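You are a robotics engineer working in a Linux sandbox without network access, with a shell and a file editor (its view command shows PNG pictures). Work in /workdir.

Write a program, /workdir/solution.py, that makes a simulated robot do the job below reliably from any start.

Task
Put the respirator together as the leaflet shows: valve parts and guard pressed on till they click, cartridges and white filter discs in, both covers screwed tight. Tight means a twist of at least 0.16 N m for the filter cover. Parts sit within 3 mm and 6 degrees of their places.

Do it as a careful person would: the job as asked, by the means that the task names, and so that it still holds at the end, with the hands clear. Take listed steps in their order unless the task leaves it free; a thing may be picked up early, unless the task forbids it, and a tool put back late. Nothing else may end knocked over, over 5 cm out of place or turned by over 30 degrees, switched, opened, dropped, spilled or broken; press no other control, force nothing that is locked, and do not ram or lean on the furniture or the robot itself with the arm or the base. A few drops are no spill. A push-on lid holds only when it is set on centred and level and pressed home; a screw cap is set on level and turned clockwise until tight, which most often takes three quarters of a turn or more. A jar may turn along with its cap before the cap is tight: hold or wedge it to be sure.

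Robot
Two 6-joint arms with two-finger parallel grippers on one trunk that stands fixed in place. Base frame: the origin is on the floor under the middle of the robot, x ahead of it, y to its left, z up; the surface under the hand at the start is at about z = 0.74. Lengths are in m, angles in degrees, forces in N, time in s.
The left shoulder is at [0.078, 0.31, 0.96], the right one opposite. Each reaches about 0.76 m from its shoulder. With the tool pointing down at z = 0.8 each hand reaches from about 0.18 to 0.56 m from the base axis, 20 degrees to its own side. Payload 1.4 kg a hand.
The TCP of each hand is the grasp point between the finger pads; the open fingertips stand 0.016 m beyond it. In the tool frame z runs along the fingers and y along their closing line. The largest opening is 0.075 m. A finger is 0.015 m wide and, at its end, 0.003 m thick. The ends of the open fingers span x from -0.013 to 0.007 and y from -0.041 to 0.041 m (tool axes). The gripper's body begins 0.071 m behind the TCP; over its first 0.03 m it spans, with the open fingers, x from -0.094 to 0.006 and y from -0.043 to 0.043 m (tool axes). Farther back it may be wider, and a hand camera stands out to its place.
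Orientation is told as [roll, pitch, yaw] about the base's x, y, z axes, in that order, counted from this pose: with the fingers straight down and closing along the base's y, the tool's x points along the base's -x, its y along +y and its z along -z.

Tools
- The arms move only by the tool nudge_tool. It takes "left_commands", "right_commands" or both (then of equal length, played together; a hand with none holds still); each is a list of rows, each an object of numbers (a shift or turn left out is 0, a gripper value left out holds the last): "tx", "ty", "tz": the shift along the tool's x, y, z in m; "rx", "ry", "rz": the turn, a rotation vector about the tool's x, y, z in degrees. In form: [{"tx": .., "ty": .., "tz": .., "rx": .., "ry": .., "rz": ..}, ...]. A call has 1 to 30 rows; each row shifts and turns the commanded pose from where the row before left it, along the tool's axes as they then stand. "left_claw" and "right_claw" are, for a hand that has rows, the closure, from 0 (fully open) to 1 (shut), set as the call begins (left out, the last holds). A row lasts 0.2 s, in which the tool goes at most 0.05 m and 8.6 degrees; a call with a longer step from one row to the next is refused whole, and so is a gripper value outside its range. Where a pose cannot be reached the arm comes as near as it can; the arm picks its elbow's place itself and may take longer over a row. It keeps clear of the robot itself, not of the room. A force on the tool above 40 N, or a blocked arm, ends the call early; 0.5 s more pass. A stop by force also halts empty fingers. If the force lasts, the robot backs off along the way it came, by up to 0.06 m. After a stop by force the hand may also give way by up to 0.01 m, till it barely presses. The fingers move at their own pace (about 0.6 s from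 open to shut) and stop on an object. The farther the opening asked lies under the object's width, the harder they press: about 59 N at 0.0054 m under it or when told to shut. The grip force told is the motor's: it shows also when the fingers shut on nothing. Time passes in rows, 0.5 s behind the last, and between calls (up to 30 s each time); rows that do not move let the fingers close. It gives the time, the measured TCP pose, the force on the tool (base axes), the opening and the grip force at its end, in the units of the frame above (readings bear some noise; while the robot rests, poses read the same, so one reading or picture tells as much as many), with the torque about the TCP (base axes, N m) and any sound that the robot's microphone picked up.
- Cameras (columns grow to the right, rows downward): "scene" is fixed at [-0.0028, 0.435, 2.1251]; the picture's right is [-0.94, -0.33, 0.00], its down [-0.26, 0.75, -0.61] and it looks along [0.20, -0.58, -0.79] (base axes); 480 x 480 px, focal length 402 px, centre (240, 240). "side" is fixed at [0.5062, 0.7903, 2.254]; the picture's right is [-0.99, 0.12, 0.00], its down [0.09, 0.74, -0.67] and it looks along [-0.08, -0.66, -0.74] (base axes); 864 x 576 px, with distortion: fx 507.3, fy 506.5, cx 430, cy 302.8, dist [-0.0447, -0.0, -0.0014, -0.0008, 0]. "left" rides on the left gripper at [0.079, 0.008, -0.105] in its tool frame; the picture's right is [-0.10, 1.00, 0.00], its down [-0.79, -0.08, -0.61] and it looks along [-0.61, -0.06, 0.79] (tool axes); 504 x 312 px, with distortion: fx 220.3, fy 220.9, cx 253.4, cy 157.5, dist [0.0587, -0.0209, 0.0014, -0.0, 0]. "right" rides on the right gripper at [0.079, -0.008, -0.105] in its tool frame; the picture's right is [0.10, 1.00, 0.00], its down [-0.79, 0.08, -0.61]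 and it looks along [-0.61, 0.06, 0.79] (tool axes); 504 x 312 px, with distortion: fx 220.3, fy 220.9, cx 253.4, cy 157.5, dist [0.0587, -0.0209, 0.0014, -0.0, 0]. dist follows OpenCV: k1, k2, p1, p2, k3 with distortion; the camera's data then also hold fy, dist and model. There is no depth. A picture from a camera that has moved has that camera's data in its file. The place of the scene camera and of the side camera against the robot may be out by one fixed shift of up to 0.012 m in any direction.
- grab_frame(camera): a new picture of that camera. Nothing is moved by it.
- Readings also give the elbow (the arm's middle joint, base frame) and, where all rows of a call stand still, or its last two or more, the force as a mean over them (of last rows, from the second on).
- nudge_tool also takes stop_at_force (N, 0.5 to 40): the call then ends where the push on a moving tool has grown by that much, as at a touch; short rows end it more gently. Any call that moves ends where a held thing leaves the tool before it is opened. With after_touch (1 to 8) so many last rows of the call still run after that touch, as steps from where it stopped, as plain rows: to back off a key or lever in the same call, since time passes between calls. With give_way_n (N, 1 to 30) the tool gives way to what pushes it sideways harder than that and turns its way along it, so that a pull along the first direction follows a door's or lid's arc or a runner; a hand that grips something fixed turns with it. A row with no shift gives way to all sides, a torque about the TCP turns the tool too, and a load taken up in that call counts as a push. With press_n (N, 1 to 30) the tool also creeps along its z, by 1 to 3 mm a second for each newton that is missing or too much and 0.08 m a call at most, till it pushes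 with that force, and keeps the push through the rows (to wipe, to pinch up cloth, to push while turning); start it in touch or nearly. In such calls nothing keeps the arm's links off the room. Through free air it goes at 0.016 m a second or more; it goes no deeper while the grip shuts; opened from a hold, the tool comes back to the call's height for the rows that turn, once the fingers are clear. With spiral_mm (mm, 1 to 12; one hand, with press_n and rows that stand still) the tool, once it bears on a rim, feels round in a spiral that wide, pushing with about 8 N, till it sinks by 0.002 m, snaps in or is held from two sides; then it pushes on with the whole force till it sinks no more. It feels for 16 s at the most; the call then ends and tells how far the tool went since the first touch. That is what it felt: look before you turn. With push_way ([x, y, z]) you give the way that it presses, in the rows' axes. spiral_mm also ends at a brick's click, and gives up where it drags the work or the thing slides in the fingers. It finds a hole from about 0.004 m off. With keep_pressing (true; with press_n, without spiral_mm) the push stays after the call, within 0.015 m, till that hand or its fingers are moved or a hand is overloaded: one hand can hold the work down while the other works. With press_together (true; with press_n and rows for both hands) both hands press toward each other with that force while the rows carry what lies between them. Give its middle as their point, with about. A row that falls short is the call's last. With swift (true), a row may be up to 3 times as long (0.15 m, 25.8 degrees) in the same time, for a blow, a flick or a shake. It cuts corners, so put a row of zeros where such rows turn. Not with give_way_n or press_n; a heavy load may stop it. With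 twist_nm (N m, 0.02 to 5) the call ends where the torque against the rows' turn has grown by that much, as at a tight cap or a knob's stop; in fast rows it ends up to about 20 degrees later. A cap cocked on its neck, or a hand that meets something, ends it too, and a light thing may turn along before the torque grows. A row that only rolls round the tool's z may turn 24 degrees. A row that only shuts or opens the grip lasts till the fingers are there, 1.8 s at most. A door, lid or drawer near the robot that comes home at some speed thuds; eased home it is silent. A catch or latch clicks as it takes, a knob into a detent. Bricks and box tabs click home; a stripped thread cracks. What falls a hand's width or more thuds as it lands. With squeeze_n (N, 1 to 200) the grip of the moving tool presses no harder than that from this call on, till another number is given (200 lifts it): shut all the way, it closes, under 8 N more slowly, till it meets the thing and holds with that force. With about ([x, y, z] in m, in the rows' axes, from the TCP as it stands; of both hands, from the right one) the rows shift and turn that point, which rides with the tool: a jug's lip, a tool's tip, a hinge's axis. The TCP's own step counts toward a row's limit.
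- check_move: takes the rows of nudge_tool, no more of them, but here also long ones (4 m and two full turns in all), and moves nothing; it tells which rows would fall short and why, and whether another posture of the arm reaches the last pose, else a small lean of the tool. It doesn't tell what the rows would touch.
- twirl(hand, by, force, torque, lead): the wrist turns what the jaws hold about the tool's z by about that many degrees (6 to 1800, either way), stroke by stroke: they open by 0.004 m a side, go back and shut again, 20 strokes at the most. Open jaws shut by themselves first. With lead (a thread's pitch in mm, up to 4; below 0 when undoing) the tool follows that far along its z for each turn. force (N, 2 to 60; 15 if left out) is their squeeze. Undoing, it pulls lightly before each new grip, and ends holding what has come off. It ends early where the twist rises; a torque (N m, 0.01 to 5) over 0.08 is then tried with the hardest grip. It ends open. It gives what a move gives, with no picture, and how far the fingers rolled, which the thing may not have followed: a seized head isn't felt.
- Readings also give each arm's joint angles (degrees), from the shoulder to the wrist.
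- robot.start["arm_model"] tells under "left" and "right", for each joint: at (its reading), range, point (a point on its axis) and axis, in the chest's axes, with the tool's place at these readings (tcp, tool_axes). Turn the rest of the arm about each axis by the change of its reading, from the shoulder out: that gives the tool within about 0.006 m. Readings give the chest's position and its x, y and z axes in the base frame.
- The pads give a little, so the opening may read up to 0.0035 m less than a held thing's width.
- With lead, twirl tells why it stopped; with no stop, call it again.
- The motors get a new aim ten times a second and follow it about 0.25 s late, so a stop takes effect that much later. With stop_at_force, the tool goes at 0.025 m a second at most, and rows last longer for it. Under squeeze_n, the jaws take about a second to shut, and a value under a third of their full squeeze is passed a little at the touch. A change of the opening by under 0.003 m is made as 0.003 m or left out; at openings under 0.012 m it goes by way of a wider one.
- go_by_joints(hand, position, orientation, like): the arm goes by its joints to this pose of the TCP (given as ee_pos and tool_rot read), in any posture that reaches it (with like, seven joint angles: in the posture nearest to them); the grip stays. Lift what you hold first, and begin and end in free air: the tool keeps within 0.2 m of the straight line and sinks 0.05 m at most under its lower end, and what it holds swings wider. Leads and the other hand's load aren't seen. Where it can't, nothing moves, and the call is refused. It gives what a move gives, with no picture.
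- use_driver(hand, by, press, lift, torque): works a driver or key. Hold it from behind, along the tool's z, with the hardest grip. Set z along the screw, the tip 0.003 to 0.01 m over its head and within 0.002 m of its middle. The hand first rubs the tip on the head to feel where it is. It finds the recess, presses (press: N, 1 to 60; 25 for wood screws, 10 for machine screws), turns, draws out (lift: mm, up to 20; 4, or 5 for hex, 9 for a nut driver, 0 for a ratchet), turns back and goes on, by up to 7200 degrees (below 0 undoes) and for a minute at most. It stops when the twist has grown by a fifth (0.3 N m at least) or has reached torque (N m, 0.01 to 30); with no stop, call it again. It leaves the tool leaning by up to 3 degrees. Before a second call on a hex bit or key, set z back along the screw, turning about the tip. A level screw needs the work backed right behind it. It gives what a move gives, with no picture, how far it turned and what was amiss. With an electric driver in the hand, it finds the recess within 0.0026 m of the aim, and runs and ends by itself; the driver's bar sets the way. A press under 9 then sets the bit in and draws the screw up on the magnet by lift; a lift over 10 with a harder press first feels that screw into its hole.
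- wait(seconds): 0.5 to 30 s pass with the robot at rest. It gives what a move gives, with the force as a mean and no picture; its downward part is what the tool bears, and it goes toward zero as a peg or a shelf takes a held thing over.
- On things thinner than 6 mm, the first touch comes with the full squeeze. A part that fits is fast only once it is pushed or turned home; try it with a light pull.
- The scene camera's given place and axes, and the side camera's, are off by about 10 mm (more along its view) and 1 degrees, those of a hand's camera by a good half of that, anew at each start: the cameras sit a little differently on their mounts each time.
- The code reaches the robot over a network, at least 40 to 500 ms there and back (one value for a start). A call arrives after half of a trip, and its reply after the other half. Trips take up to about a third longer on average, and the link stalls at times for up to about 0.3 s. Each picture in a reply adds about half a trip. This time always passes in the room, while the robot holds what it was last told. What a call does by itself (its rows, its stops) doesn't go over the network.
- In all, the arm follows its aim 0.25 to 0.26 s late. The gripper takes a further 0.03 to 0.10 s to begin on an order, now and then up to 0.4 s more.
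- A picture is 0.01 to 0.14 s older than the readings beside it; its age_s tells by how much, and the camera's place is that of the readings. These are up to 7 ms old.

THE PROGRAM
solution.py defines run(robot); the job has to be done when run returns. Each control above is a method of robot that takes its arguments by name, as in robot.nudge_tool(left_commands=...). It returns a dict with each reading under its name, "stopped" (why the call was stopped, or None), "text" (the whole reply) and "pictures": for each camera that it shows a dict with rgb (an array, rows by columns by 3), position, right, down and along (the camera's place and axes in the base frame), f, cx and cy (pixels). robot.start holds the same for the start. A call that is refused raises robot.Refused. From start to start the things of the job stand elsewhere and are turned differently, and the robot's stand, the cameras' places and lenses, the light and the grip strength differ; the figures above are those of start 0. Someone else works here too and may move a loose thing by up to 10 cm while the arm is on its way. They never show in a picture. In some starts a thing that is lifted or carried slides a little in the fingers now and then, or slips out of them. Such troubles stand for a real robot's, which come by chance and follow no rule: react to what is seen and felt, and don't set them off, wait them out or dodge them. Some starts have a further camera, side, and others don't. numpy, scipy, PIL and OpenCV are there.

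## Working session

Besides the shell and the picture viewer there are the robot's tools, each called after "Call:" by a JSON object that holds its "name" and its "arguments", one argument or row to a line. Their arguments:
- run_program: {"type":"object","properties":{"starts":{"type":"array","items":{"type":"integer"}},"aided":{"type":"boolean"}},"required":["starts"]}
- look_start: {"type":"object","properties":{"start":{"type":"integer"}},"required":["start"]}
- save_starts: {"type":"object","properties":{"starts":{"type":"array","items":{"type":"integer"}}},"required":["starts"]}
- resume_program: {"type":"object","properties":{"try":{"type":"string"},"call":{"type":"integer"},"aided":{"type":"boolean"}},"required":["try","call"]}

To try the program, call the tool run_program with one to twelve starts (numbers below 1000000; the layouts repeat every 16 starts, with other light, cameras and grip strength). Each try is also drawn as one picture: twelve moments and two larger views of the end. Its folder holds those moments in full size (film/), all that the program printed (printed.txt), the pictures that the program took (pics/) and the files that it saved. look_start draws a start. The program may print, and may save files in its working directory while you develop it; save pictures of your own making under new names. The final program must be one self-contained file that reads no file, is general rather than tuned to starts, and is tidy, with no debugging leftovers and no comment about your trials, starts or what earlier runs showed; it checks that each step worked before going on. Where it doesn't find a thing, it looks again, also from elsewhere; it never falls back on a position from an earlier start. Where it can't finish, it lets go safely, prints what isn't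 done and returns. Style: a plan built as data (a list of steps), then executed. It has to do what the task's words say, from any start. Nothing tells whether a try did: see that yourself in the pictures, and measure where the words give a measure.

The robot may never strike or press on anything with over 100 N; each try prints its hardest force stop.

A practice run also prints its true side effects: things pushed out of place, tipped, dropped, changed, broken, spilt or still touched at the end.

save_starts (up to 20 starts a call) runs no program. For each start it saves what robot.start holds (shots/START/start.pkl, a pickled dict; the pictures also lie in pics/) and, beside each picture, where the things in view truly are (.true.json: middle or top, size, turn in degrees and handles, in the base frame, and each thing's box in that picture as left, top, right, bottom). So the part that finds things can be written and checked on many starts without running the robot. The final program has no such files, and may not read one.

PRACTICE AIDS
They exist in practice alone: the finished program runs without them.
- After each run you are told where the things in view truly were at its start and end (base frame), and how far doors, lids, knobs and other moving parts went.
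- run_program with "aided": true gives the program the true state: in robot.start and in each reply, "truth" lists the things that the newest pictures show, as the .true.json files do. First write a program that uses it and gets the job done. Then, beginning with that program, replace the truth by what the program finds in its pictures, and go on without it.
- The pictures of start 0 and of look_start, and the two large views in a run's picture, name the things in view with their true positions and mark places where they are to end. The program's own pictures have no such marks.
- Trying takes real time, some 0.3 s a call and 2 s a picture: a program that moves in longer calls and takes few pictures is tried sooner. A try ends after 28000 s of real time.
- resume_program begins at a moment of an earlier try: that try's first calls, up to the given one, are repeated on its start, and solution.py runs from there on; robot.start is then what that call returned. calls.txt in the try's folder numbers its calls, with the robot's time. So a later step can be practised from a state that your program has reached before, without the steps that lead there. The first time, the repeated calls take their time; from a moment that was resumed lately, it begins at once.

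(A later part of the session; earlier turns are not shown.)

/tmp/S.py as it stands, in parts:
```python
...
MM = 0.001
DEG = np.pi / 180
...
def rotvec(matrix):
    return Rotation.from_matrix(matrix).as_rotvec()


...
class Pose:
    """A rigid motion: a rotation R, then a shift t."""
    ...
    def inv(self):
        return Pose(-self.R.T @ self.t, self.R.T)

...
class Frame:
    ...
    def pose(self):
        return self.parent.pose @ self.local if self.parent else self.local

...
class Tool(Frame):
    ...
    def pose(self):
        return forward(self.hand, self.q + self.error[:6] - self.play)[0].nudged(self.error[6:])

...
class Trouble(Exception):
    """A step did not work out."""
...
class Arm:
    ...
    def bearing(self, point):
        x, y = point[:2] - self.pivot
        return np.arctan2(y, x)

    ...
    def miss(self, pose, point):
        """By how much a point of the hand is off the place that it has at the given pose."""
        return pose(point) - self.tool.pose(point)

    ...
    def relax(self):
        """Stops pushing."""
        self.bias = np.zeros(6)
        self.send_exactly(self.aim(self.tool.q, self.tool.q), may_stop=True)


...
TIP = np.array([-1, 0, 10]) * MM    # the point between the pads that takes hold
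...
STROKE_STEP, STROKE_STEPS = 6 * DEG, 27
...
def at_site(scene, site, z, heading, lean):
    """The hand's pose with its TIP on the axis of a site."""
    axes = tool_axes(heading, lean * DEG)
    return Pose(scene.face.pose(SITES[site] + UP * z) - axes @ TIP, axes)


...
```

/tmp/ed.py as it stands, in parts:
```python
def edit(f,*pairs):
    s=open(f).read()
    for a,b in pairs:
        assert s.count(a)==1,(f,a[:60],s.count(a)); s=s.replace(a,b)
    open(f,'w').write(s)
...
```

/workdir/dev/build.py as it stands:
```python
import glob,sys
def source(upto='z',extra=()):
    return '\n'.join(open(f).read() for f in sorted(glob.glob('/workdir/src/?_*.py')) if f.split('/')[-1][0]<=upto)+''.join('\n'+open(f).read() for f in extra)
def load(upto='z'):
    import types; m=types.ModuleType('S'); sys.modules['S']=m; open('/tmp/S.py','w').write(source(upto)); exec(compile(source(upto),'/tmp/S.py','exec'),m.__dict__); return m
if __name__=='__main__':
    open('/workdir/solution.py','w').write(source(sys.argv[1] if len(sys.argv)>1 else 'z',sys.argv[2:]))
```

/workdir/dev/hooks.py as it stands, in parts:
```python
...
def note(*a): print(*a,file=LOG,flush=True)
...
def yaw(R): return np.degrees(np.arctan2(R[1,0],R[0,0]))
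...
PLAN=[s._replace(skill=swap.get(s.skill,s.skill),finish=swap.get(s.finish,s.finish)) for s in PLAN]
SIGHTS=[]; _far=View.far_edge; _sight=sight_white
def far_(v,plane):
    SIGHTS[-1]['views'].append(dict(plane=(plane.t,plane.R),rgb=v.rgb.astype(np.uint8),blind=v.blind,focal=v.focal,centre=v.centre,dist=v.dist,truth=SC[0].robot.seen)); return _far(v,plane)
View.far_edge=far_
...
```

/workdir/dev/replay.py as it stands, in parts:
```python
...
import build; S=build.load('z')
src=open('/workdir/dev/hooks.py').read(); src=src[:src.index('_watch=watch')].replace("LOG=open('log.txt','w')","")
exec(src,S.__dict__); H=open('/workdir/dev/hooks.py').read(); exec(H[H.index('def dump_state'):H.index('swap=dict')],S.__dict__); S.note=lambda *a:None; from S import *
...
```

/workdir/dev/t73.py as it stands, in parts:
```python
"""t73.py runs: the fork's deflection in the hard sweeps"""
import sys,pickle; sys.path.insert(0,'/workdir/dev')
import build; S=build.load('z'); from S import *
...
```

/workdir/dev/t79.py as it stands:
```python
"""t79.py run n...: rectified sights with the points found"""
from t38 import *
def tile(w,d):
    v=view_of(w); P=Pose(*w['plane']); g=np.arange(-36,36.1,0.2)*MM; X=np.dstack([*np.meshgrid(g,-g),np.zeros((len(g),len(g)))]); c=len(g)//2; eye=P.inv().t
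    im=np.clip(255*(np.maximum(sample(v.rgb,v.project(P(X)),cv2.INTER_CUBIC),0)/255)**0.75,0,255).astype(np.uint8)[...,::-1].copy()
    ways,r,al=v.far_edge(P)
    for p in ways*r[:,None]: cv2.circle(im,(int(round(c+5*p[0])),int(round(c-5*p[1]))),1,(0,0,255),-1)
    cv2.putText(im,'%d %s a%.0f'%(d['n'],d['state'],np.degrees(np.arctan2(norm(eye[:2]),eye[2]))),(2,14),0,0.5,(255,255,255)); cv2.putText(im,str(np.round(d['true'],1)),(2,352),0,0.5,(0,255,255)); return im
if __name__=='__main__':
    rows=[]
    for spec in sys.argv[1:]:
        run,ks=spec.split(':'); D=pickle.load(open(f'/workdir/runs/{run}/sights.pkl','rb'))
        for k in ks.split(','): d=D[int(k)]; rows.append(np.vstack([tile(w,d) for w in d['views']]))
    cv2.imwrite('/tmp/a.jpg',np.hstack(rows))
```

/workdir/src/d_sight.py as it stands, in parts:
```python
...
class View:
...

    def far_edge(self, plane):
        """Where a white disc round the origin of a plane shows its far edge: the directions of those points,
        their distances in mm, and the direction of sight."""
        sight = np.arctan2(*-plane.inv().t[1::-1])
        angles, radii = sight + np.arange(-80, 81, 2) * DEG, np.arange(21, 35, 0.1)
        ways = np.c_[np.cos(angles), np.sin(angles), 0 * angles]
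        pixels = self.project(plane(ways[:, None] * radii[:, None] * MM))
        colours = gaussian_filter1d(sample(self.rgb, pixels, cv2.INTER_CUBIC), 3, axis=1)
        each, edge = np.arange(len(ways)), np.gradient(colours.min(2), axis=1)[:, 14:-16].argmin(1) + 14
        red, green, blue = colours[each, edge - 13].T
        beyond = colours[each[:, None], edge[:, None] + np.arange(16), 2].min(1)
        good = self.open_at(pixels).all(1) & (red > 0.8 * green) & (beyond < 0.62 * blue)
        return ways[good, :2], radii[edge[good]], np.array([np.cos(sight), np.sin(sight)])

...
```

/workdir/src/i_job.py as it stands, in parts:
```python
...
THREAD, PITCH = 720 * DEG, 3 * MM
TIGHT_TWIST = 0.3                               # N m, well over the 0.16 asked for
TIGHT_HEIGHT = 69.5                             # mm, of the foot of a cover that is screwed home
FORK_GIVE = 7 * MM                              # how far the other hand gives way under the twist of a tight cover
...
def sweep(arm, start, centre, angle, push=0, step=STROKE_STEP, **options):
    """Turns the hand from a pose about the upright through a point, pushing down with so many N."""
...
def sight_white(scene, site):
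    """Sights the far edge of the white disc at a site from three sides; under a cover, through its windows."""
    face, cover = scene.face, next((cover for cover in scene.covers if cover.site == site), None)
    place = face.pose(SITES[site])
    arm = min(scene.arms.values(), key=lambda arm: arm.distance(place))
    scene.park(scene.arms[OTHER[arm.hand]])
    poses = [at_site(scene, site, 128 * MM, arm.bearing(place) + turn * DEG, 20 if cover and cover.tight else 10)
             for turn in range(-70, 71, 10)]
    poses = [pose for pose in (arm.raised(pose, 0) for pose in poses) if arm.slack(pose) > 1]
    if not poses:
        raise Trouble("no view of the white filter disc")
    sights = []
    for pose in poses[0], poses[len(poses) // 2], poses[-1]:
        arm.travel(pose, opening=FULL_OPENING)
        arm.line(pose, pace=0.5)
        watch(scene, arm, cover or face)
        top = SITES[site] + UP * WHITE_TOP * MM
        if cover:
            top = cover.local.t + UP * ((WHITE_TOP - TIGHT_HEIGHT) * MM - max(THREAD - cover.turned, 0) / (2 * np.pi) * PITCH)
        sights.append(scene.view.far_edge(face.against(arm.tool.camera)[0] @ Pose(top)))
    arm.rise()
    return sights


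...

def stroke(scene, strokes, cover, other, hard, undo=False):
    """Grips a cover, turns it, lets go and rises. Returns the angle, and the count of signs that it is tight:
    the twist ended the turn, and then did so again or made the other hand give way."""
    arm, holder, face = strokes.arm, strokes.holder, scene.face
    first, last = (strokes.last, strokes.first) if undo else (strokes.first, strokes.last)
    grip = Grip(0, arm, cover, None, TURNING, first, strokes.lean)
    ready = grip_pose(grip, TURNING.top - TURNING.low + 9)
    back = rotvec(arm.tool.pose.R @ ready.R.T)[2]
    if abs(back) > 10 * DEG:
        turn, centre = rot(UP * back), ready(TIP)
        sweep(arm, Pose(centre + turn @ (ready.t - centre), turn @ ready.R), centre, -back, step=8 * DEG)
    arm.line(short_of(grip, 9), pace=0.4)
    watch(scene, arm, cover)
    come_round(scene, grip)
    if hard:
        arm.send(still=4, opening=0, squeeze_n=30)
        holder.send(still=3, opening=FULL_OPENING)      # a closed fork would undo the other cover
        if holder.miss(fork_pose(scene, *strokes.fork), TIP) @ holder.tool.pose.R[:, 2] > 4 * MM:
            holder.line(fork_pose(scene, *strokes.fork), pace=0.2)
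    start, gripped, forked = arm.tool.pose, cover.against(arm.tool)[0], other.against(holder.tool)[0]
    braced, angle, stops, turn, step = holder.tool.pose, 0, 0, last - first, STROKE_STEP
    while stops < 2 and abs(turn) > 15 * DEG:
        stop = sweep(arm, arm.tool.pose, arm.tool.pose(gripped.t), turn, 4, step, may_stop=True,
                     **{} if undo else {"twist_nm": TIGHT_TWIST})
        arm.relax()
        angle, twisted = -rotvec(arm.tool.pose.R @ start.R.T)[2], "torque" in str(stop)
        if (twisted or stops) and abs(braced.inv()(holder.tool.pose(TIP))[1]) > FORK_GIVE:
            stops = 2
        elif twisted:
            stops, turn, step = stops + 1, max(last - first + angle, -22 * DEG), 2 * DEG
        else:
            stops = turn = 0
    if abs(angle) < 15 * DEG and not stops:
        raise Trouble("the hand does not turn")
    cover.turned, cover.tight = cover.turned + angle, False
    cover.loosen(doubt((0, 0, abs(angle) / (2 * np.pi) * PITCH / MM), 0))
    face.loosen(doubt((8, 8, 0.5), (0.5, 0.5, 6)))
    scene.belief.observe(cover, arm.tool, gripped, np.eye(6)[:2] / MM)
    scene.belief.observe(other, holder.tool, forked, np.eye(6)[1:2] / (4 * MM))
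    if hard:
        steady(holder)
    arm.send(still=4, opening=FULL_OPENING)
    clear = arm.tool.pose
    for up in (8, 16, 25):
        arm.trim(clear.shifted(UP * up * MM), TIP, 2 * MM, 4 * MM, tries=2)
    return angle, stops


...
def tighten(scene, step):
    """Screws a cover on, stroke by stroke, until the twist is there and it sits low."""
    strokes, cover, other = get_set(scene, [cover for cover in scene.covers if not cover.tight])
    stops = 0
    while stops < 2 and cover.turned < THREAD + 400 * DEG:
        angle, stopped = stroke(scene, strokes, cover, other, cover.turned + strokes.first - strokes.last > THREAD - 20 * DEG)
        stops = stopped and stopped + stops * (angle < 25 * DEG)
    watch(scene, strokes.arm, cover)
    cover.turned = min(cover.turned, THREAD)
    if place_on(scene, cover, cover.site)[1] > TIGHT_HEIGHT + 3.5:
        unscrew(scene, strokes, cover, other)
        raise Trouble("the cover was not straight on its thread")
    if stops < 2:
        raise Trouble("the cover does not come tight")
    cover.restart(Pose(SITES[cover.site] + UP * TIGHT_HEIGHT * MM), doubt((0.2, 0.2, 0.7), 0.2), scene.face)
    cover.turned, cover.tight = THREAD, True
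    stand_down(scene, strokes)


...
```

```bash
cd /workdir; cat src/h_plan.py src/g_scene.py
```

```text
# ---------------------------------------------------------------- choosing grips and places

TIP = np.array([-1, 0, 10]) * MM    # the point between the pads that takes hold
FINGERTIPS = np.array([[5, 0, 15], [-7.5, 0, 14]]) * MM
# In mm: the width gripped, the gap beside each open finger, the heights of the fingertips and of the
# top over the foot. In degrees: the hand's lean, best and steepest for fitting. The squeeze in N.
# In mm over the board: the height of the foot clear of its site, where it enters the fit and where it sits;
# and how much higher it may seem to rest.
Handling = namedtuple("Handling", "width gap low top lean steepest squeeze above entry seated leeway", defaults=(0,) * 4)
HANDLING = {"facepiece": Handling(62, 6.5, 59, 97, 10, 45, 60),
            "seat": Handling(30, 8, 7, 22, 12, 22, 45, 62, 58.4, 52, 4),
            "orange": Handling(13, 7, 3, 12, 12, 25, 4, 78, 73, 67, 3),
            "guard": Handling(39, 8, 18, 33, 12, 22, 45, 75, 56.2, 50, 4),
            "blue": Handling(13, 7, 3, 12, 18, 28, 4, 70, 61.6, 54, 3.5),
            "cartridge": Handling(57, 7, 17, 26, 8, 20, 30, 83, 78, 66, 3),
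            "white": Handling(56, 7, -1.5, 3, 10, 20, 6, 98, 93.5, 93.5, 2),
            "cover": Handling(69, 3, 12, 33, 8, 20, 30, 102, 78.7, 75.5, 1.9)}
TURNING = Handling(69, 3, 15, 33, 0, 10, 7)     # a cover that is being screwed on
Grip = namedtuple("Grip", "cost arm part site how heading lean")
Strokes = namedtuple("Strokes", "score arm lean first last holder fork")
TURNING_Z, FORK_Z = 92 * MM, 91 * MM    # heights of the TIP over the board
STROKE_STEP, STROKE_STEPS = 6 * DEG, 27


def hand_cloud(hand, opening):
    """Points all over a hand, with some air round its body."""
    lumps = hand_hulls(hand, opening)
    padded = [lump + 6 * MM * np.sign(lump - lump.mean(0)) for lump in lumps[4:]]
    return np.vstack([filled(lump, 4) for lump in lumps[:4] + padded])


class Room:
    """Tells how near a hand comes to what lies about."""

    def __init__(self, heights):
        self.layers = np.array([cv2.dilate(heights, cv2.getStructuringElement(cv2.MORPH_ELLIPSE, (size, size)))
                                for size in (3, 5, 7, 11)])

    def cost(self, points):
        i, j = cells(points)
        return (np.inf, 4, 1.5, 0.5, 0)[(self.layers[:, i, j] < points[:, 2]).all(1).sum()]

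    def hides(self, point, eye):
        points = np.linspace(point, eye, 40)[5:]
        return (self.layers[1][cells(points)] > points[:, 2]).any()


def grip_pose(grip, up=0.0):
    """The hand's pose for a grip, or so many mm short of it."""
    axes, pose = tool_axes(grip.heading, grip.lean * DEG), grip.part.pose
    dip = -((FINGERTIPS - TIP) @ axes.T)[:, 2].min()
    foot = Pose(pose(SITES.get(grip.site, 0 * UP)), turn_onto(UP, pose.R[:, 2]))
    along = min(up, grip.how.top - grip.how.low + 6)
    return (foot @ Pose(UP * ((grip.how.low + along) * MM + dip) - axes @ TIP, axes)).shifted(UP * (up - along) * MM)


def short_of(grip, up):
    """The pose, so many mm clear of the part, from which shoulder and wrist bring the hand down to a grip."""
    return grip.arm.over(grip_pose(grip), TIP, grip_pose(grip, grip.how.top - grip.how.low + up)(TIP))


def holding(arm, in_hand, point, turn=0.0, tilt=0.0):
    """The hand's pose that has a held part upright with its foot at a point; the hand heads straight out
    from its arm but for 'turn'. With tilt, hand and part lean so much less."""
    axis = in_hand.R[:, 2]
    axes = tool_axes(arm.bearing(point) + turn, np.arctan2(-axis[0], -axis[2]))
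    axes = turn_onto(axes @ axis, UP) @ axes
    axes = rot(axes[:, 1] * tilt) @ axes
    return Pose(point - axes @ in_hand.t, axes)


def grips(scene, part, site=None, how=None):
    """All ways to take a part, or the facepiece by one of its sites. Squeezed along its length or width,
    the facepiece would give and spring the valve parts, so it is only gripped across a diagonal."""
    how = how or HANDLING[part.kind]
    room = Room(scene.terrain(without=() if site else (part,)))
    found = []
    for arm in scene.arms.values():
        cloud = hand_cloud(arm.hand, (how.width + 2 * how.gap) * MM)
        centre = part.pose(SITES.get(site, 0 * UP))
        turns = np.arange(-100, 101, 10)
        if site:
            diagonals = (np.arctan2(*part.pose.R[1::-1, 0]) - arm.bearing(centre)) / DEG % 90 + np.arange(-225, 136, 90)
            turns = [turn + aside for turn, aside in product(diagonals, (-9, 0, 9)) if abs(turn + aside) < 110]
        for turn, more in product(turns, range(-30, 51, 4)) if arm.distance(centre) < 0.72 else ():
            grip = Grip(0, arm, part, site, how, arm.bearing(centre) + turn * DEG, how.lean + more + 2)
            if not -18 < grip.lean < 62:
                continue
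            poses = grip_pose(grip), grip_pose(grip, how.top - how.low + 6)
            slack = min(map(arm.slack, poses))
            if slack > 2:
                near = max(room.cost(pose(cloud) + UP * max(1.5 - how.low, 0) * MM) for pose in poses)
                hidden = not site and room.hides(part.middle, poses[1](arm.tool.camera.local.t))
                failed = sum(hand == arm.hand and abs(heading - grip.heading) < 25 * DEG and abs(lean - grip.lean) < 10
                             for hand, heading, lean in part.fumbled)
                cost = (abs(grip.lean - how.lean) / 8 + abs(turn) / 60 + near + 25 * hidden + max(5 - slack, 0) / 3
                        + 3 * failed)
                found += [grip._replace(cost=cost)] * bool(np.isfinite(near))
    return sorted(found, key=lambda grip: grip.cost)


def way_is_clear(grip):
    """Whether the robot's own body is out of the way to a grip."""
    return grip.arm.clears_body(short_of(grip, 35), short_of(grip, 8), grip_pose(grip))


def serves(scene, arm, in_hand, how, site):
    """By how many degrees an arm reaches a site with a part held so."""
    return min(arm.slack(holding(arm, in_hand, scene.face.pose(SITES[site] + UP * z * MM)))
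               for z in (how.seated, how.above + 8))


def choose_grip(scene, parts, sites):
    """The best grip on one of these parts; if possible, one that serves to fit it at one of the sites."""
    options = []
    for part in parts:
        slacks = {}
        for grip in grips(scene, part):
            options.append(grip._replace(cost=grip.cost + 20))
            for site in sites if 0 <= grip.lean <= grip.how.steepest else ():
                key = grip.arm, grip.lean, site
                if key not in slacks:
                    slacks[key] = serves(scene, grip.arm, grip_pose(grip).inv() @ part.pose, grip.how, site)
                if slacks[key] > 2:
                    stretch = grip.arm.distance(scene.face.pose(SITES[site]))
                    options.append(grip._replace(cost=grip.cost + 15 * stretch + max(5 - slacks[key], 0) / 2))
    for grip in sorted(options, key=lambda grip: grip.cost)[:60]:
        if way_is_clear(grip):
            return grip
    raise Trouble("no way to take the " + NAMES[parts[0].kind])


def distance_map(blocked):
    return cv2.distanceTransform(np.uint8(~blocked), cv2.DIST_L2, 5) * CELL


def choose_rest(scene, arm, taker):
    """Where on the board a hand can put its part down for 'taker' to have it within easy reach: the arguments
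    of holding()."""
    part, heights = arm.held, scene.terrain(without=(arm.held,))
    places = GRID[::5, ::5].reshape(-1, 2)
    flat = distance_map(np.abs(scene.ground - BOARD_Z) > MM)[cells(places)] - RADIUS[part.kind]
    free = distance_map(heights > STAND_Z + MM)[cells(places)] - RADIUS[part.kind]
    costs = (np.abs(taker.distance(places) - 0.36) + 0.1 * np.linalg.norm(places - part.pose.t[:2], axis=1)
             + 2 * np.maximum(0.05 - free, 0) + np.maximum(0.33 - places[:, 0], 0))
    good = (flat > 0.008) & (free > 0.015)
    room, cloud = Room(heights), hand_cloud(arm.hand, arm.release)
    for tilt in np.array([0, 10, 20, 30]) * DEG:
        for place, turn in product(places[good][np.argsort(costs[good])[:150]], np.array([0, 35, -35]) * DEG):
            point = np.r_[place, BOARD_Z + RADIUS[part.kind] * np.sin(tilt)]
            pose = holding(arm, part.local, point, turn, tilt)
            if arm.slack(pose) > 3 and room.cost(pose(cloud) + 4 * MM * UP) == 0 and arm.clears_body(pose):
                return point, turn, tilt
    raise Trouble("no place to put the " + NAMES[part.kind])


def strain(scene, places, turn, sites):
    """How far the arms have to stretch for these sites with the facepiece at each of these places."""
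    left, right = ([arm.distance(places + (turn @ SITES[site])[:2]) for site in sites] for arm in scene.arms.values())
    if sites == PORT:
        return np.minimum(left[0], right[0]) - 0.035
    askew = (turn @ rot(-6 * DEG * UP))[0, 0] ** 2      # the cups should stand side by side, one for each hand
    return np.minimum(np.maximum(left[0], right[1]), np.maximum(left[1], right[0])) + 0.14 * askew


def choose_shift(scene, sites, limit):
    """A grip on the facepiece and a better pose for it, unless the strain for these sites is under the limit."""
    face = scene.face
    now = strain(scene, face.pose.t[:2], face.pose.R, sites)
    if now < limit:
        return None
    heights = scene.terrain(without=(face,))
    places = GRID[::3, ::3][scene.ground[::3, ::3] == np.float32(BOARD_Z)]
    edge = distance_map(scene.ground < BOARD_Z - MM)
    fixed, loose = distance_map(scene.ground > BOARD_Z + MM), distance_map(heights > scene.ground + MM)
    goals = []
    for angle in np.arange(-170, 181, 10) * DEG:
        turn, free = turn_onto(face.pose.R[:, 2], UP) @ face.pose.R @ rot(UP * angle), np.inf
        for centre, radius, foot in FOOTPRINT:
            under = cells(places + (turn @ centre)[:2] * MM)
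            free = np.minimum(free, loose[under] - radius * MM - 0.018)
            if foot:
                free = np.minimum(free, np.minimum(fixed[under] - 0.008, edge[under] + 0.004) - radius * MM)
        stretch = strain(scene, places, turn, sites)
        costs = (np.maximum(stretch, 0.435) + 0.5 * np.maximum(0.015 - free, 0) + 0.008 * abs(angle)
                 + 0.02 * np.linalg.norm(places - face.pose.t[:2], axis=1) + np.maximum(0.37 - places[:, 0], 0))
        costs[(free < 0) | (stretch > now - 0.012)] = np.inf
        goals += [(costs[i], Pose([*places[i], BOARD_Z], turn)) for i in np.argsort(costs)[:1] if np.isfinite(costs[i])]
    covered = [cover.site for cover in scene.covers]
    how = HANDLING["facepiece"]._replace(width=69, gap=3, low=85, top=108) if len(covered) == 2 else HANDLING["facepiece"]
    ways = [grip for site in CUPS if goals and (len(covered) == 2 or site not in covered)
            for grip in grips(scene, face, site, how)]
    room, options = Room(heights), []
    for (cost, goal), grip in product(sorted(goals, key=lambda goal: goal[0])[:14], sorted(ways, key=lambda way: way.cost)[:150]):
        pose = goal @ face.pose.inv() @ grip_pose(grip)
        if grip.arm.slack(pose) > 4 and room.cost(pose(hand_cloud(grip.arm.hand, FULL_OPENING))) == 0:
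            options.append((grip._replace(cost=cost + 0.002 * grip.cost), goal, pose))
    for grip, goal, pose in sorted(options, key=lambda option: option[0].cost)[:40]:
        if way_is_clear(grip) and grip.arm.clears_body(pose):
            return grip, goal
    return None


def at_site(scene, site, z, heading, lean):
    """The hand's pose with its TIP on the axis of a site."""
    axes = tool_axes(heading, lean * DEG)
    return Pose(scene.face.pose(SITES[site] + UP * z) - axes @ TIP, axes)


def fork_pose(scene, site, heading, lean, back=0.0):
    """The pose of a hand whose open fingers fork round the cover at a site, or so many mm short of it."""
    way = rot(UP * heading) @ [-1, 0, 0.3]
    return at_site(scene, site, FORK_Z, heading, lean).shifted(way * (8 + back) * MM)


def choose_strokes(scene, site):
    """How one hand turns the cover at a site while the other's open fingers fork round the other cover."""
    far = CUPS[1 - CUPS.index(site)]
    centre = scene.face.pose(SITES[site])
    along = centre - scene.face.pose(SITES[far])
    hand = "left" if along[1] > 0 else "right"
    arm, holder = scene.arms[hand], scene.arms[OTHER[hand]]
    cloud, fork_cloud = (hand_cloud(each.hand, FULL_OPENING) for each in (arm, holder))
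    room, options = Room(scene.terrain(without=(scene.face,))), []
    headings = arm.bearing(centre) + np.arange(17, -18, -1) * STROKE_STEP
    turning = {lean: [[at_site(scene, site, TURNING_Z + up * MM, heading, lean) for up in (0, 28)] for heading in headings]
               for lean in (0, 4, 8, 12)}
    reached = {lean: [min(map(arm.slack, poses)) > 2 and room.cost(poses[0](cloud)) == 0 for poses in turning[lean]]
               for lean in turning}
    for fork_lean, aside in product((76, 70, 64, 58), (0, 15, -15, 30, -30, 45, -45)):
        fork_heading = np.arctan2(along[1], along[0]) + aside * DEG
        path = [fork_pose(scene, far, fork_heading, fork_lean, back) for back in (0, 30, 60)]
        if min(map(holder.slack, path)) < 3 or max(room.cost(pose(fork_cloud)) for pose in path) > 0:
            continue
        tree = cKDTree(path[0](fork_cloud))
        for lean in turning:
            free = [ok and tree.query(np.vstack([pose(cloud) for pose in poses]), distance_upper_bound=0.014)[0].min() > 0.014
                    for ok, poses in zip(reached[lean], turning[lean])]
            for first, count in product(range(len(free)), range(5, STROKE_STEPS + 1)):
                if sum(free[first:first + count + 1]) > count:
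                    ends = headings[first], headings[first + count]
                    score = 6 * count - 2 * lean - 0.7 * abs(aside) - 0.1 * abs(np.mean(ends) - headings.mean()) / DEG
                    options.append(Strokes(score, arm, lean, *ends, holder, (far, fork_heading, fork_lean)))
    return max(options, key=lambda strokes: strokes.score, default=None)

# ---------------------------------------------------------------- keeping track of the scene

INVENTORY = ("facepiece", "cover", "cover", "cartridge", "cartridge", "white", "white",
             "blue", "blue", "orange", "guard", "seat")
# Places to look from: x, y toward the hand's own side, z, heading toward that side and lean in degrees.
LOOKOUTS = ((0.24, 0.30, 0.94, 0, 0), (0.24, 0.10, 0.95, 0, 0), (0.36, 0.05, 0.95, -15, 6),
            (0.46, 0.10, 0.94, -10, 20), (0.50, 0.32, 0.93, 0, 20), (0.37, 0.31, 0.94, 12, 8),
            (0.33, 0.45, 0.95, 12, 4))
PARK = (0.24, 0.42, 0.98, 0, 0)


def lookout(hand, x, y, z, heading, lean):
    return Pose([x, y * SIDE[hand], z], tool_axes(heading * DEG * SIDE[hand], lean * DEG))


def cells(points):
    """The map cells under these points."""
    i, j = np.rint((points[..., :2] - GRID[0, 0]) / CELL).astype(int).T
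    return np.clip(i, 0, len(GRID_X) - 1), np.clip(j, 0, len(GRID_Y) - 1)


class Scene:
    """The robot with its two arms, and what it knows of the things before it."""

    def __init__(self, robot):
        self.robot, self.reply = robot, robot.start
        self.clicks = self.pops = 0     # how often a push fit was heard to go home, and to come undone
        self.belief = Belief()
        self.arms = {hand: Arm(self, hand) for hand in HANDS}
        self.parts = [Part(self.belief, kind) for kind in INVENTORY]
        self.face = self.parts[0]
        self.board = self.ground = self.view = self.face_stood = None
        self.hints = []     # kinds of parts, with places where something like them has shown
        self.checked = -1   # how many covers were tight when the white discs were last found centred

    def call(self, name, **arguments):
        self.reply = getattr(self.robot, name)(**arguments)
        heard = str(self.reply.get("heard"))
        self.clicks, self.pops = self.clicks + ("snap" in heard or "click" in heard), self.pops + ("pop" in heard)
        for hand, arm in self.arms.items():
            arm.tool.moved_to(inverse(hand, read_pose(self.reply, hand))[0])
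            arm.tool.opening = arm.reading("gripper_width")
        return self.reply

    @property
    def covers(self):
        """The covers that are on the facepiece."""
        return [part for part in self.parts if part.kind == "cover" and part.site]

    def fitted(self, site):
        """The parts at a site, from the lowest up."""
        return sorted((part for part in self.parts if part.site == site), key=lambda part: part.local.t[2] + HEIGHT[part.kind])

    def look(self, arm, search=False):
        """Takes a picture and measures the parts in it; with search, it also seeks those that are missing.
        Tells for each part whether it showed, or None if it was out of sight."""
        self.call("wait", seconds=0.5)
        picture = self.robot.grab_frame(camera=arm.hand)["pictures"][arm.hand]
        view = self.view = View(arm.tool, picture, [each.tool for each in self.arms.values()])
        view.mask_hands()
        if search and not arm.held and arm.tool.opening > 0.025:
            view.measure_fingers()
        from_above = view.eye.t[2] > BOARD_Z + HEIGHT["facepiece"] + 0.01
        parts = [part for part in (self.belief.parts if from_above else self.covers) if not part.firm]
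        shown = dict.fromkeys(self.parts) | self.match(view, sorted(parts, key=lambda part: part.site is None))
        if [shown[cover] for cover in self.covers] == [True, True]:
            shown[self.face] = True
        for part in self.belief.parts:
            if shown[part]:
                part.seen, part.missed = part.seen + 1, 0
            elif shown[part] is False:
                part.missed += 1
        if search:
            self.search(view, shown)
        return shown

    def match(self, view, parts):
        """Measures these parts in a view. While the camera's place among them is in doubt, a false first match
        would spoil the rest: then each is tried as the first, and the outcome in which most show is kept."""
        before, outcomes = self.belief.snapshot(), []
        in_doubt = len(parts) > 1 and min(np.trace(part.spread(view.camera)[:3, :3]) for part in parts) > (8 * MM) ** 2
        for first in range(len(parts) if in_doubt else 1):
            self.belief.restore(before)
            shown = {}
            for part in (parts[first:] + parts[:first]) * 2:
                shown[part] = shown.get(part) or view.measure(part)
                if first and not shown[parts[first]]:
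                    break
            else:
                lead = list(shown.values()).count(True) - list(shown.values()).count(False)
                if not in_doubt or False not in shown.values() or lead > 2:
                    return shown
                outcomes.append((lead, shown, self.belief.snapshot()))
        lead, shown, after = max(outcomes, key=lambda outcome: outcome[0])
        self.belief.restore(after if lead > 0 else before)
        return shown if lead > 0 else {part: seen and None for part, seen in shown.items()}

    def search(self, view, shown):
        overhead = Overhead(view)
        for kind in dict.fromkeys(INVENTORY):
            wanted = [part for part in self.parts if part.kind == kind and part.parent is None
                      and not shown[part] and (part.missed or part.seen < 2)]
            if not wanted or kind == "guard" and (self.face.missed or not self.face.seen):
                continue    # the facepiece's port looks like the guard
            places = overhead.facepiece_places(self.tops()) if kind == "facepiece" else overhead.places(kind)
            for pose in places:
                part = min(wanted, key=lambda part: norm(part.pose.t - pose.t) if part.seen else 0.15, default=None)
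                if part and self.try_at(view, part, pose, shown):
                    shown[part] = True
                    wanted.remove(part)
                elif part and np.mean(view.found.get(part, 0)) > 0.55:
                    self.hints.append((kind, pose.t))
            for part in wanted:
                if part.missed > min(part.seen, 2):
                    part.seen = 0

    def tops(self):
        """What shows at each site of the facepiece, and at what height."""
        tops = {"port": ("port", PORT_AT[2] * MM)} | dict.fromkeys(CUPS, ("cup", CUP_AT[0][2] * MM))
        for site in SITES:
            for part in self.fitted(site):
                if part.kind != "blue":
                    tops[site] = (part.kind, part.local.t[2])
        return tops

    def crowded(self, part, shown):
        """Whether another part stands where this one is thought to be."""
        for other in self.belief.parts:
            if other is not part and other.parent is None and not other.missed:
                room = 0.75 * (RADIUS[part.kind] + RADIUS[other.kind])
                if other.kind == part.kind and not shown[other]:
                    room += 0.04
                if norm((other.pose.t - part.pose.t)[:2]) < room:
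                    return True
        return False

    def try_at(self, view, part, pose, shown):
        """Takes it that the part stands about at this pose if the picture bears that out."""
        before = self.belief.snapshot()
        part.seen, part.missed = 1, 0
        if part is self.face:
            part.restart(pose, doubt((40, 40, 0.4), (0.3, 0.3, 15)))
            found = (all(view.measure(cover, doubt(4, 2), 0.7) for cover in self.covers)
                     and view.measure(part, doubt(4, (2, 2, 4)), 0.55 if self.covers else 0.7))
        else:
            top, found = Pose(UP * HEIGHT[part.kind]), False
            view.found.pop(part, None)
            for tilt in [(0, 0), *(10 * DEG * COMPASS[::2])]:
                part.restart(pose @ top @ Pose(R=rot([*tilt, 0])) @ top.inv(), doubt((40, 40, 5), (9, 9, 20)))
                found = (not self.crowded(part, shown) and view.measure(part, doubt(4, (8, 8, 20)), 0.84)
                         and not self.crowded(part, shown))
                if found or not any(tilt) and not 0.4 < np.mean(view.found.get(part, 0)) < 0.84:
                    break
        if not found:
            self.belief.restore(before)
        return found

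    def level(self, part, z, surely=True):
        """Takes in that a part stands upright at this height; unless surely, only if the pictures agree."""
        upright = Pose([*part.pose.t[:2], z], turn_onto(part.pose.R[:, 2], UP) @ part.pose.R)
        rows = np.diag(1 / doubt(0.6, 0.4))[2:5]
        miss, spread = rows @ upright.step_to(part.pose), rows @ part.spread() @ rows.T
        if surely or (np.trace(spread) > 3 and miss @ np.linalg.solve(spread + 25 * np.eye(3), miss) < 12):
            self.belief.observe(part, None, upright, rows)

    def settle(self):
        """Parts that lie wholly on the board or the table are level with it."""
        for part in self.belief.parts:
            under = self.ground[np.linalg.norm(GRID - part.pose.t[:2], axis=2) < RADIUS[part.kind] + 0.006]
            if part.parent is None and len(under) and np.ptp(under) < MM:
                self.level(part, under[0], surely=False)

    def park(self, arm):
        arm.travel(lookout(arm.hand, *PARK))

    def vantage(self, place, turn):
        """The arm nearest to a place, and a pose from which it has a good view of it."""
        arm = min(self.arms.values(), key=lambda arm: arm.distance(place))
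        heading = arm.bearing(place)
        x, y = arm.pivot + min(arm.distance(place) - 0.03, 0.46) * np.array([np.cos(heading), np.sin(heading)])
        return arm, arm.raised(Pose([max(x, 0.24), y, 0.93], tool_axes(heading - SIDE[arm.hand] * turn, 0)))

    def viewpoints(self, wanted):
        """Arms and poses to look from for the parts that are still wanted(): first over the places where they
        were seen last or where something like them has shown, then from the nearest lookouts."""
        visited = []
        for x_off, y_off, z_off in ((0, 0, 0), (0.03, 0.07, -0.02), (-0.02, -0.05, -0.02)):
            spots = [(arm, lookout(hand, *spot).shifted([x_off, y_off * SIDE[hand], z_off]))
                     for hand, arm in self.arms.items() for spot in LOOKOUTS]
            while spots:
                places = [part.pose.t for part in wanted() if part.pose.t.any()] if self.board else []
                hints = [place for kind, place in self.hints if self.board and kind in (part.kind for part in wanted())]
                leads = [(sum(norm(place - each) < 0.04 for each in visited), place) for place in places + hints[::-1]]
                visits, place = min(leads, key=lambda lead: lead[0], default=(2, None))
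                if visits < 2 and len(visited) < 12:
                    visited.append(place)
                    yield self.vantage(place, visits * 40 * DEG)
                else:
                    spots.sort(key=lambda spot: min((norm(spot[1].t + [0.08, 0, 0] - each) for each in places), default=0))
                    yield spots.pop(0)

    def survey(self, parts, least=0):
        """Looks from one place after another, at least so many times, until these parts are well known."""
        def wanted():
            return [part for part in parts if part.seen < 2 or part.missed]

        views, viewpoints = [], self.viewpoints(wanted)
        while len(views) < least or wanted():
            arm, pose = next(viewpoints, (None, None))
            if not arm:
                break
            self.park(self.arms[OTHER[arm.hand]])
            arm.travel(pose, opening=None if arm.held else FULL_OPENING * (pose.t[0] < 0.3))
            self.look(arm, search=True)
            views.append(self.view)
        lost = [NAMES[part.kind] for part in parts if not part.seen]
        if lost:
            raise Trouble("cannot find the " + " or the ".join(lost))
        if self.board:
            self.hints = []
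        return views

    def terrain(self, without=()):
        """A height map of all that lies about."""
        heights = self.ground.copy()
        for part in self.belief.parts:
            if part not in without and part.parent not in without:
                near = np.linalg.norm(GRID - part.middle[:2], axis=2) < RADIUS[part.kind] + 0.01
                eye = part.pose.t + 20 * UP
                rays = np.insert(GRID[near] - eye[:2], 2, -20, axis=1)
                for lathe in SHAPES[part.kind]:
                    far = lathe.hit(part.pose.inv()(eye), rays @ part.pose.R)[0]
                    heights[near] = np.maximum(heights[near], eye[2] - 20 * far)
        for rim in self.face.pose(np.array(CUP_AT) * MM) if self.face not in without else ():
            cup = np.linalg.norm(GRID - rim[:2], axis=2) < 31.5 * MM
            heights[cup] = np.maximum(heights[cup], rim[2])
        return heights
```

```bash
cd /workdir; python3 dev/t73.py 047_start56 047_start58 047_start57 047_start50 048_start56 2>&1 | cut -c1-220 | head -50
```

```text
047_start56 
  1241 [stop  -41 d6.8 T0.11 dF3.4 Tz-0.21] [stop   -7 d10.5 T0.16 dF1.0 Tz-0.12] 
  1448 [stop  -66 d8.3 T0.15 dF-1.4 Tz-0.17] [stop   -2 d8.7 T0.16 dF-2.0 Tz0.00]
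047_start58 
  1441 [stop  -41 d4.8 T0.09 dF-2.7 Tz-0.02] [stop   -4 d7.1 T0.14 dF-2.9 Tz-0.09] 
  1631 [stop  -40 d4.9 T0.07 dF0.0 Tz-0.10] [stop   -1 d6.2 T0.09 dF0.4 Tz-0.08]
047_start57 
  1191 [stop  -45 d10.5 T0.16 dF-1.5 Tz-0.08] [stop  -26 d24.4 T0.37 dF-1.5 Tz-0.04] 
  1371 [stop  -57 d4.7 T0.07 dF2.2 Tz-0.10] [stop   -1 d4.8 T0.08 dF3.0 Tz-0.02]
047_start50 
  1594 [stop  -44 d8.6 T0.15 dF-1.5 Tz-0.06] [stop   -4 d9.8 T0.17 dF-2.2 Tz-0.07] 
  1782 [stop  -35 d3.3 T0.05 dF3.2 Tz-0.11] [stop   -2 d5.5 T0.09 dF2.3 Tz-0.04]
048_start56 
  829 [stop  -40 d4.4 T0.09 dF1.5 Tz-0.17] [stop   -6 d9.3 T0.19 dF0.7 Tz-0.09] 
  1045 [stop  -54 d6.0 T0.11 dF0.7 Tz-0.12] [stop   -1 d7.4 T0.14 dF0.8 Tz-0.09] 
  1127 [stop    3 d1.4 T0.02 dF0.1 Tz0.01] [stop    1 d3.0 T0.04 dF-0.0 Tz0.02] [stop    2 d5.4 T0.08 dF1.9 Tz0.03] [stop    1 d7.6 T0.11 dF1.6 Tz0.05] 
  1699 [stop  -42 d10.7 T0.17 dF-1.7 Tz-0.14]
```

```bash
cd /workdir; cp -r src /tmp/src_048; cat > /tmp/e1.py <<'EOF'
import sys; sys.path.insert(0,'/workdir/dev')
from ed import *
edit('src/d_sight.py',
('''    def far_edge(self, plane):
        """Where a white disc round the origin of a plane shows its far edge: the directions of those points,
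        their distances in mm, and the direction of sight."""''',
'''    def far_edge(self, plane, dark):
        """Where a white disc round the origin of a plane shows its far edge, with the light falling to this share
        beyond it: the directions of those points, their distances in mm, and the direction of sight."""'''),
('(beyond < 0.62 * blue)','(beyond < dark * blue)'))
edit('src/i_job.py',
('''    poses = [at_site(scene, site, 128 * MM, arm.bearing(place) + turn * DEG, 20 if cover and cover.tight else 10)
             for turn in range(-70, 71, 10)]
''','''    lean, widest, dark = (24, 90, 0.27) if cover and cover.tight else (10, 70, 0.62)
    poses = [at_site(scene, site, 128 * MM, arm.bearing(place) + turn * DEG, lean) for turn in range(-widest, widest + 1, 10)]
'''),
('@ Pose(top)))','@ Pose(top), dark))'),
('''def stroke(scene, strokes, cover, other, hard, undo=False):
    """Grips a cover, turns it, lets go and rises. Returns the angle, and the count of signs that it is tight:
    the twist ended the turn, and then did so again or made the other hand give way."""
''','''def twist(strokes, gripped, angle, step=STROKE_STEP, **options):
    """Turns the cover in hand. Tells whether the twist ended the turn, and whether it made the other hand give way."""
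    arm, holder = strokes.arm, strokes.holder
    braced = holder.tool.pose
    stop = sweep(arm, arm.tool.pose, arm.tool.pose(gripped.t), angle, 4, step, may_stop=True, **options)
    given = abs(holder.miss(braced, TIP) @ braced.R[:, 1]) > FORK_GIVE
    arm.relax()
    return "torque" in str(stop), given


def stroke(scene, strokes, cover, other, hard, undo=False):
    """Grips a cover, turns it, lets go and rises. Tells whether the twist ended the turn, and whether the cover
    is tight: that takes a second sign, as the wrist's own friction can pass for a twist."""
'''),
('''    braced, angle, stops, turn, step = holder.tool.pose, 0, 0, last - first, STROKE_STEP
    while stops < 2 and abs(turn) > 15 * DEG:
        stop = sweep(arm, arm.tool.pose, arm.tool.pose(gripped.t), turn, 4, step, may_stop=True,
                     **{} if undo else {"twist_nm": TIGHT_TWIST})
        arm.relax()
        angle, twisted = -rotvec(arm.tool.pose.R @ start.R.T)[2], "torque" in str(stop)
        if (twisted or stops) and abs(braced.inv()(holder.tool.pose(TIP))[1]) > FORK_GIVE:
            stops = 2
        elif twisted:
            stops, turn, step = stops + 1, max(last - first + angle, -22 * DEG), 2 * DEG
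        else:
            stops = turn = 0
    if abs(angle) < 15 * DEG and not stops:
        raise Trouble("the hand does not turn")
''','''
    def turned():
        return -rotvec(arm.tool.pose.R @ start.R.T)[2]

    stopped, given = twist(strokes, gripped, last - first, **{} if undo else {"twist_nm": TIGHT_TWIST})
    tight = hard and stopped and given
    if hard and stopped and not tight and first - last - turned() > 10 * DEG:
        tight = any(twist(strokes, gripped, -14 * DEG, 2 * DEG, twist_nm=PROOF_TWIST))
    if stopped or given:
        holder.relax()
    angle = turned()
    if abs(angle) < 15 * DEG and not stopped:
        raise Trouble("the hand does not turn")
'''),
('    return angle, stops\n','    return stopped, tight\n'),
('''    stops = 0
    while stops < 2 and cover.turned < THREAD + 400 * DEG:
        angle, stopped = stroke(scene, strokes, cover, other, cover.turned + strokes.first - strokes.last > THREAD - 20 * DEG)
        stops = stopped and stopped + stops * (angle < 25 * DEG)
''','''    stopped = tight = False
    for _ in range(int(THREAD / (strokes.first - strokes.last)) + 6):
        nearly = cover.turned + strokes.first - strokes.last > THREAD - 20 * DEG
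        stopped, tight = stroke(scene, strokes, cover, other, stopped or nearly)
        if tight or cover.turned > THREAD + 400 * DEG:
            break
'''),
('    if stops < 2:\n        raise Trouble("the cover does not come tight")','    if not tight:\n        raise Trouble("the cover does not come tight")'),
('TIGHT_TWIST = 0.3                               # N m, well over the 0.16 asked for','TIGHT_TWIST, PROOF_TWIST = 0.3, 0.5             # N m, well over the 0.16 asked for'))
edit('dev/hooks.py',('def far_(v,plane):','def far_(v,plane,*a):'),('return _far(v,plane)','return _far(v,plane,*a)'),
("SIGHTS=[];","""_twist=twist
def twist(s,g,angle,*a,**k):
    b=s.holder.tool.pose; p=s.arm.tool.pose; r=_twist(s,g,angle,*a,**k)
    if any(r): note('>> #%d twist'%s.arm.scene.robot.n,k,'asked %.0f got %.0f'%(angle/DEG,yaw(s.arm.tool.pose.R@p.R.T)),r,'fork %.1f'%(1000*s.holder.miss(b,TIP)@b.R[:,1]))
    return r
SIGHTS=[];"""))
EOF
python3 /tmp/e1.py; sed -i 's/ways,r,al=v.far_edge(P)/ways,r,al=v.far_edge(P,0.27 if d["state"]=="tight" else 0.62)/' dev/t79.py; python3 dev/build.py z dev/hooks.py; python3 -c "import solution"; rm -f log.txt; sed -n '/^def stroke/,/^def get_set/p' src/i_job.py | head -70
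```

```text
def stroke(scene, strokes, cover, other, hard, undo=False):
    """Grips a cover, turns it, lets go and rises. Tells whether the twist ended the turn, and whether the cover
    is tight: that takes a second sign, as the wrist's own friction can pass for a twist."""
    arm, holder, face = strokes.arm, strokes.holder, scene.face
    first, last = (strokes.last, strokes.first) if undo else (strokes.first, strokes.last)
    grip = Grip(0, arm, cover, None, TURNING, first, strokes.lean)
    ready = grip_pose(grip, TURNING.top - TURNING.low + 9)
    back = rotvec(arm.tool.pose.R @ ready.R.T)[2]
    if abs(back) > 10 * DEG:
        turn, centre = rot(UP * back), ready(TIP)
        sweep(arm, Pose(centre + turn @ (ready.t - centre), turn @ ready.R), centre, -back, step=8 * DEG)
    arm.line(short_of(grip, 9), pace=0.4)
    watch(scene, arm, cover)
    come_round(scene, grip)
    if hard:
        arm.send(still=4, opening=0, squeeze_n=30)
        holder.send(still=3, opening=FULL_OPENING)      # a closed fork would undo the other cover
        if holder.miss(fork_pose(scene, *strokes.fork), TIP) @ holder.tool.pose.R[:, 2] > 4 * MM:
            holder.line(fork_pose(scene, *strokes.fork), pace=0.2)
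    start, gripped, forked = arm.tool.pose, cover.against(arm.tool)[0], other.against(holder.tool)[0]

    def turned():
        return -rotvec(arm.tool.pose.R @ start.R.T)[2]

    stopped, given = twist(strokes, gripped, last - first, **{} if undo else {"twist_nm": TIGHT_TWIST})
    tight = hard and stopped and given
    if hard and stopped and not tight and first - last - turned() > 10 * DEG:
        tight = any(twist(strokes, gripped, -14 * DEG, 2 * DEG, twist_nm=PROOF_TWIST))
    if stopped or given:
        holder.relax()
    angle = turned()
    if abs(angle) < 15 * DEG and not stopped:
        raise Trouble("the hand does not turn")
    cover.turned, cover.tight = cover.turned + angle, False
    cover.loosen(doubt((0, 0, abs(angle) / (2 * np.pi) * PITCH / MM), 0))
    face.loosen(doubt((8, 8, 0.5), (0.5, 0.5, 6)))
    scene.belief.observe(cover, arm.tool, gripped, np.eye(6)[:2] / MM)
    scene.belief.observe(other, holder.tool, forked, np.eye(6)[1:2] / (4 * MM))
    if hard:
        steady(holder)
    arm.send(still=4, opening=FULL_OPENING)
    clear = arm.tool.pose
    for up in (8, 16, 25):
        arm.trim(clear.shifted(UP * up * MM), TIP, 2 * MM, 4 * MM, tries=2)
    return stopped, tight


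def get_set(scene, covers):
```

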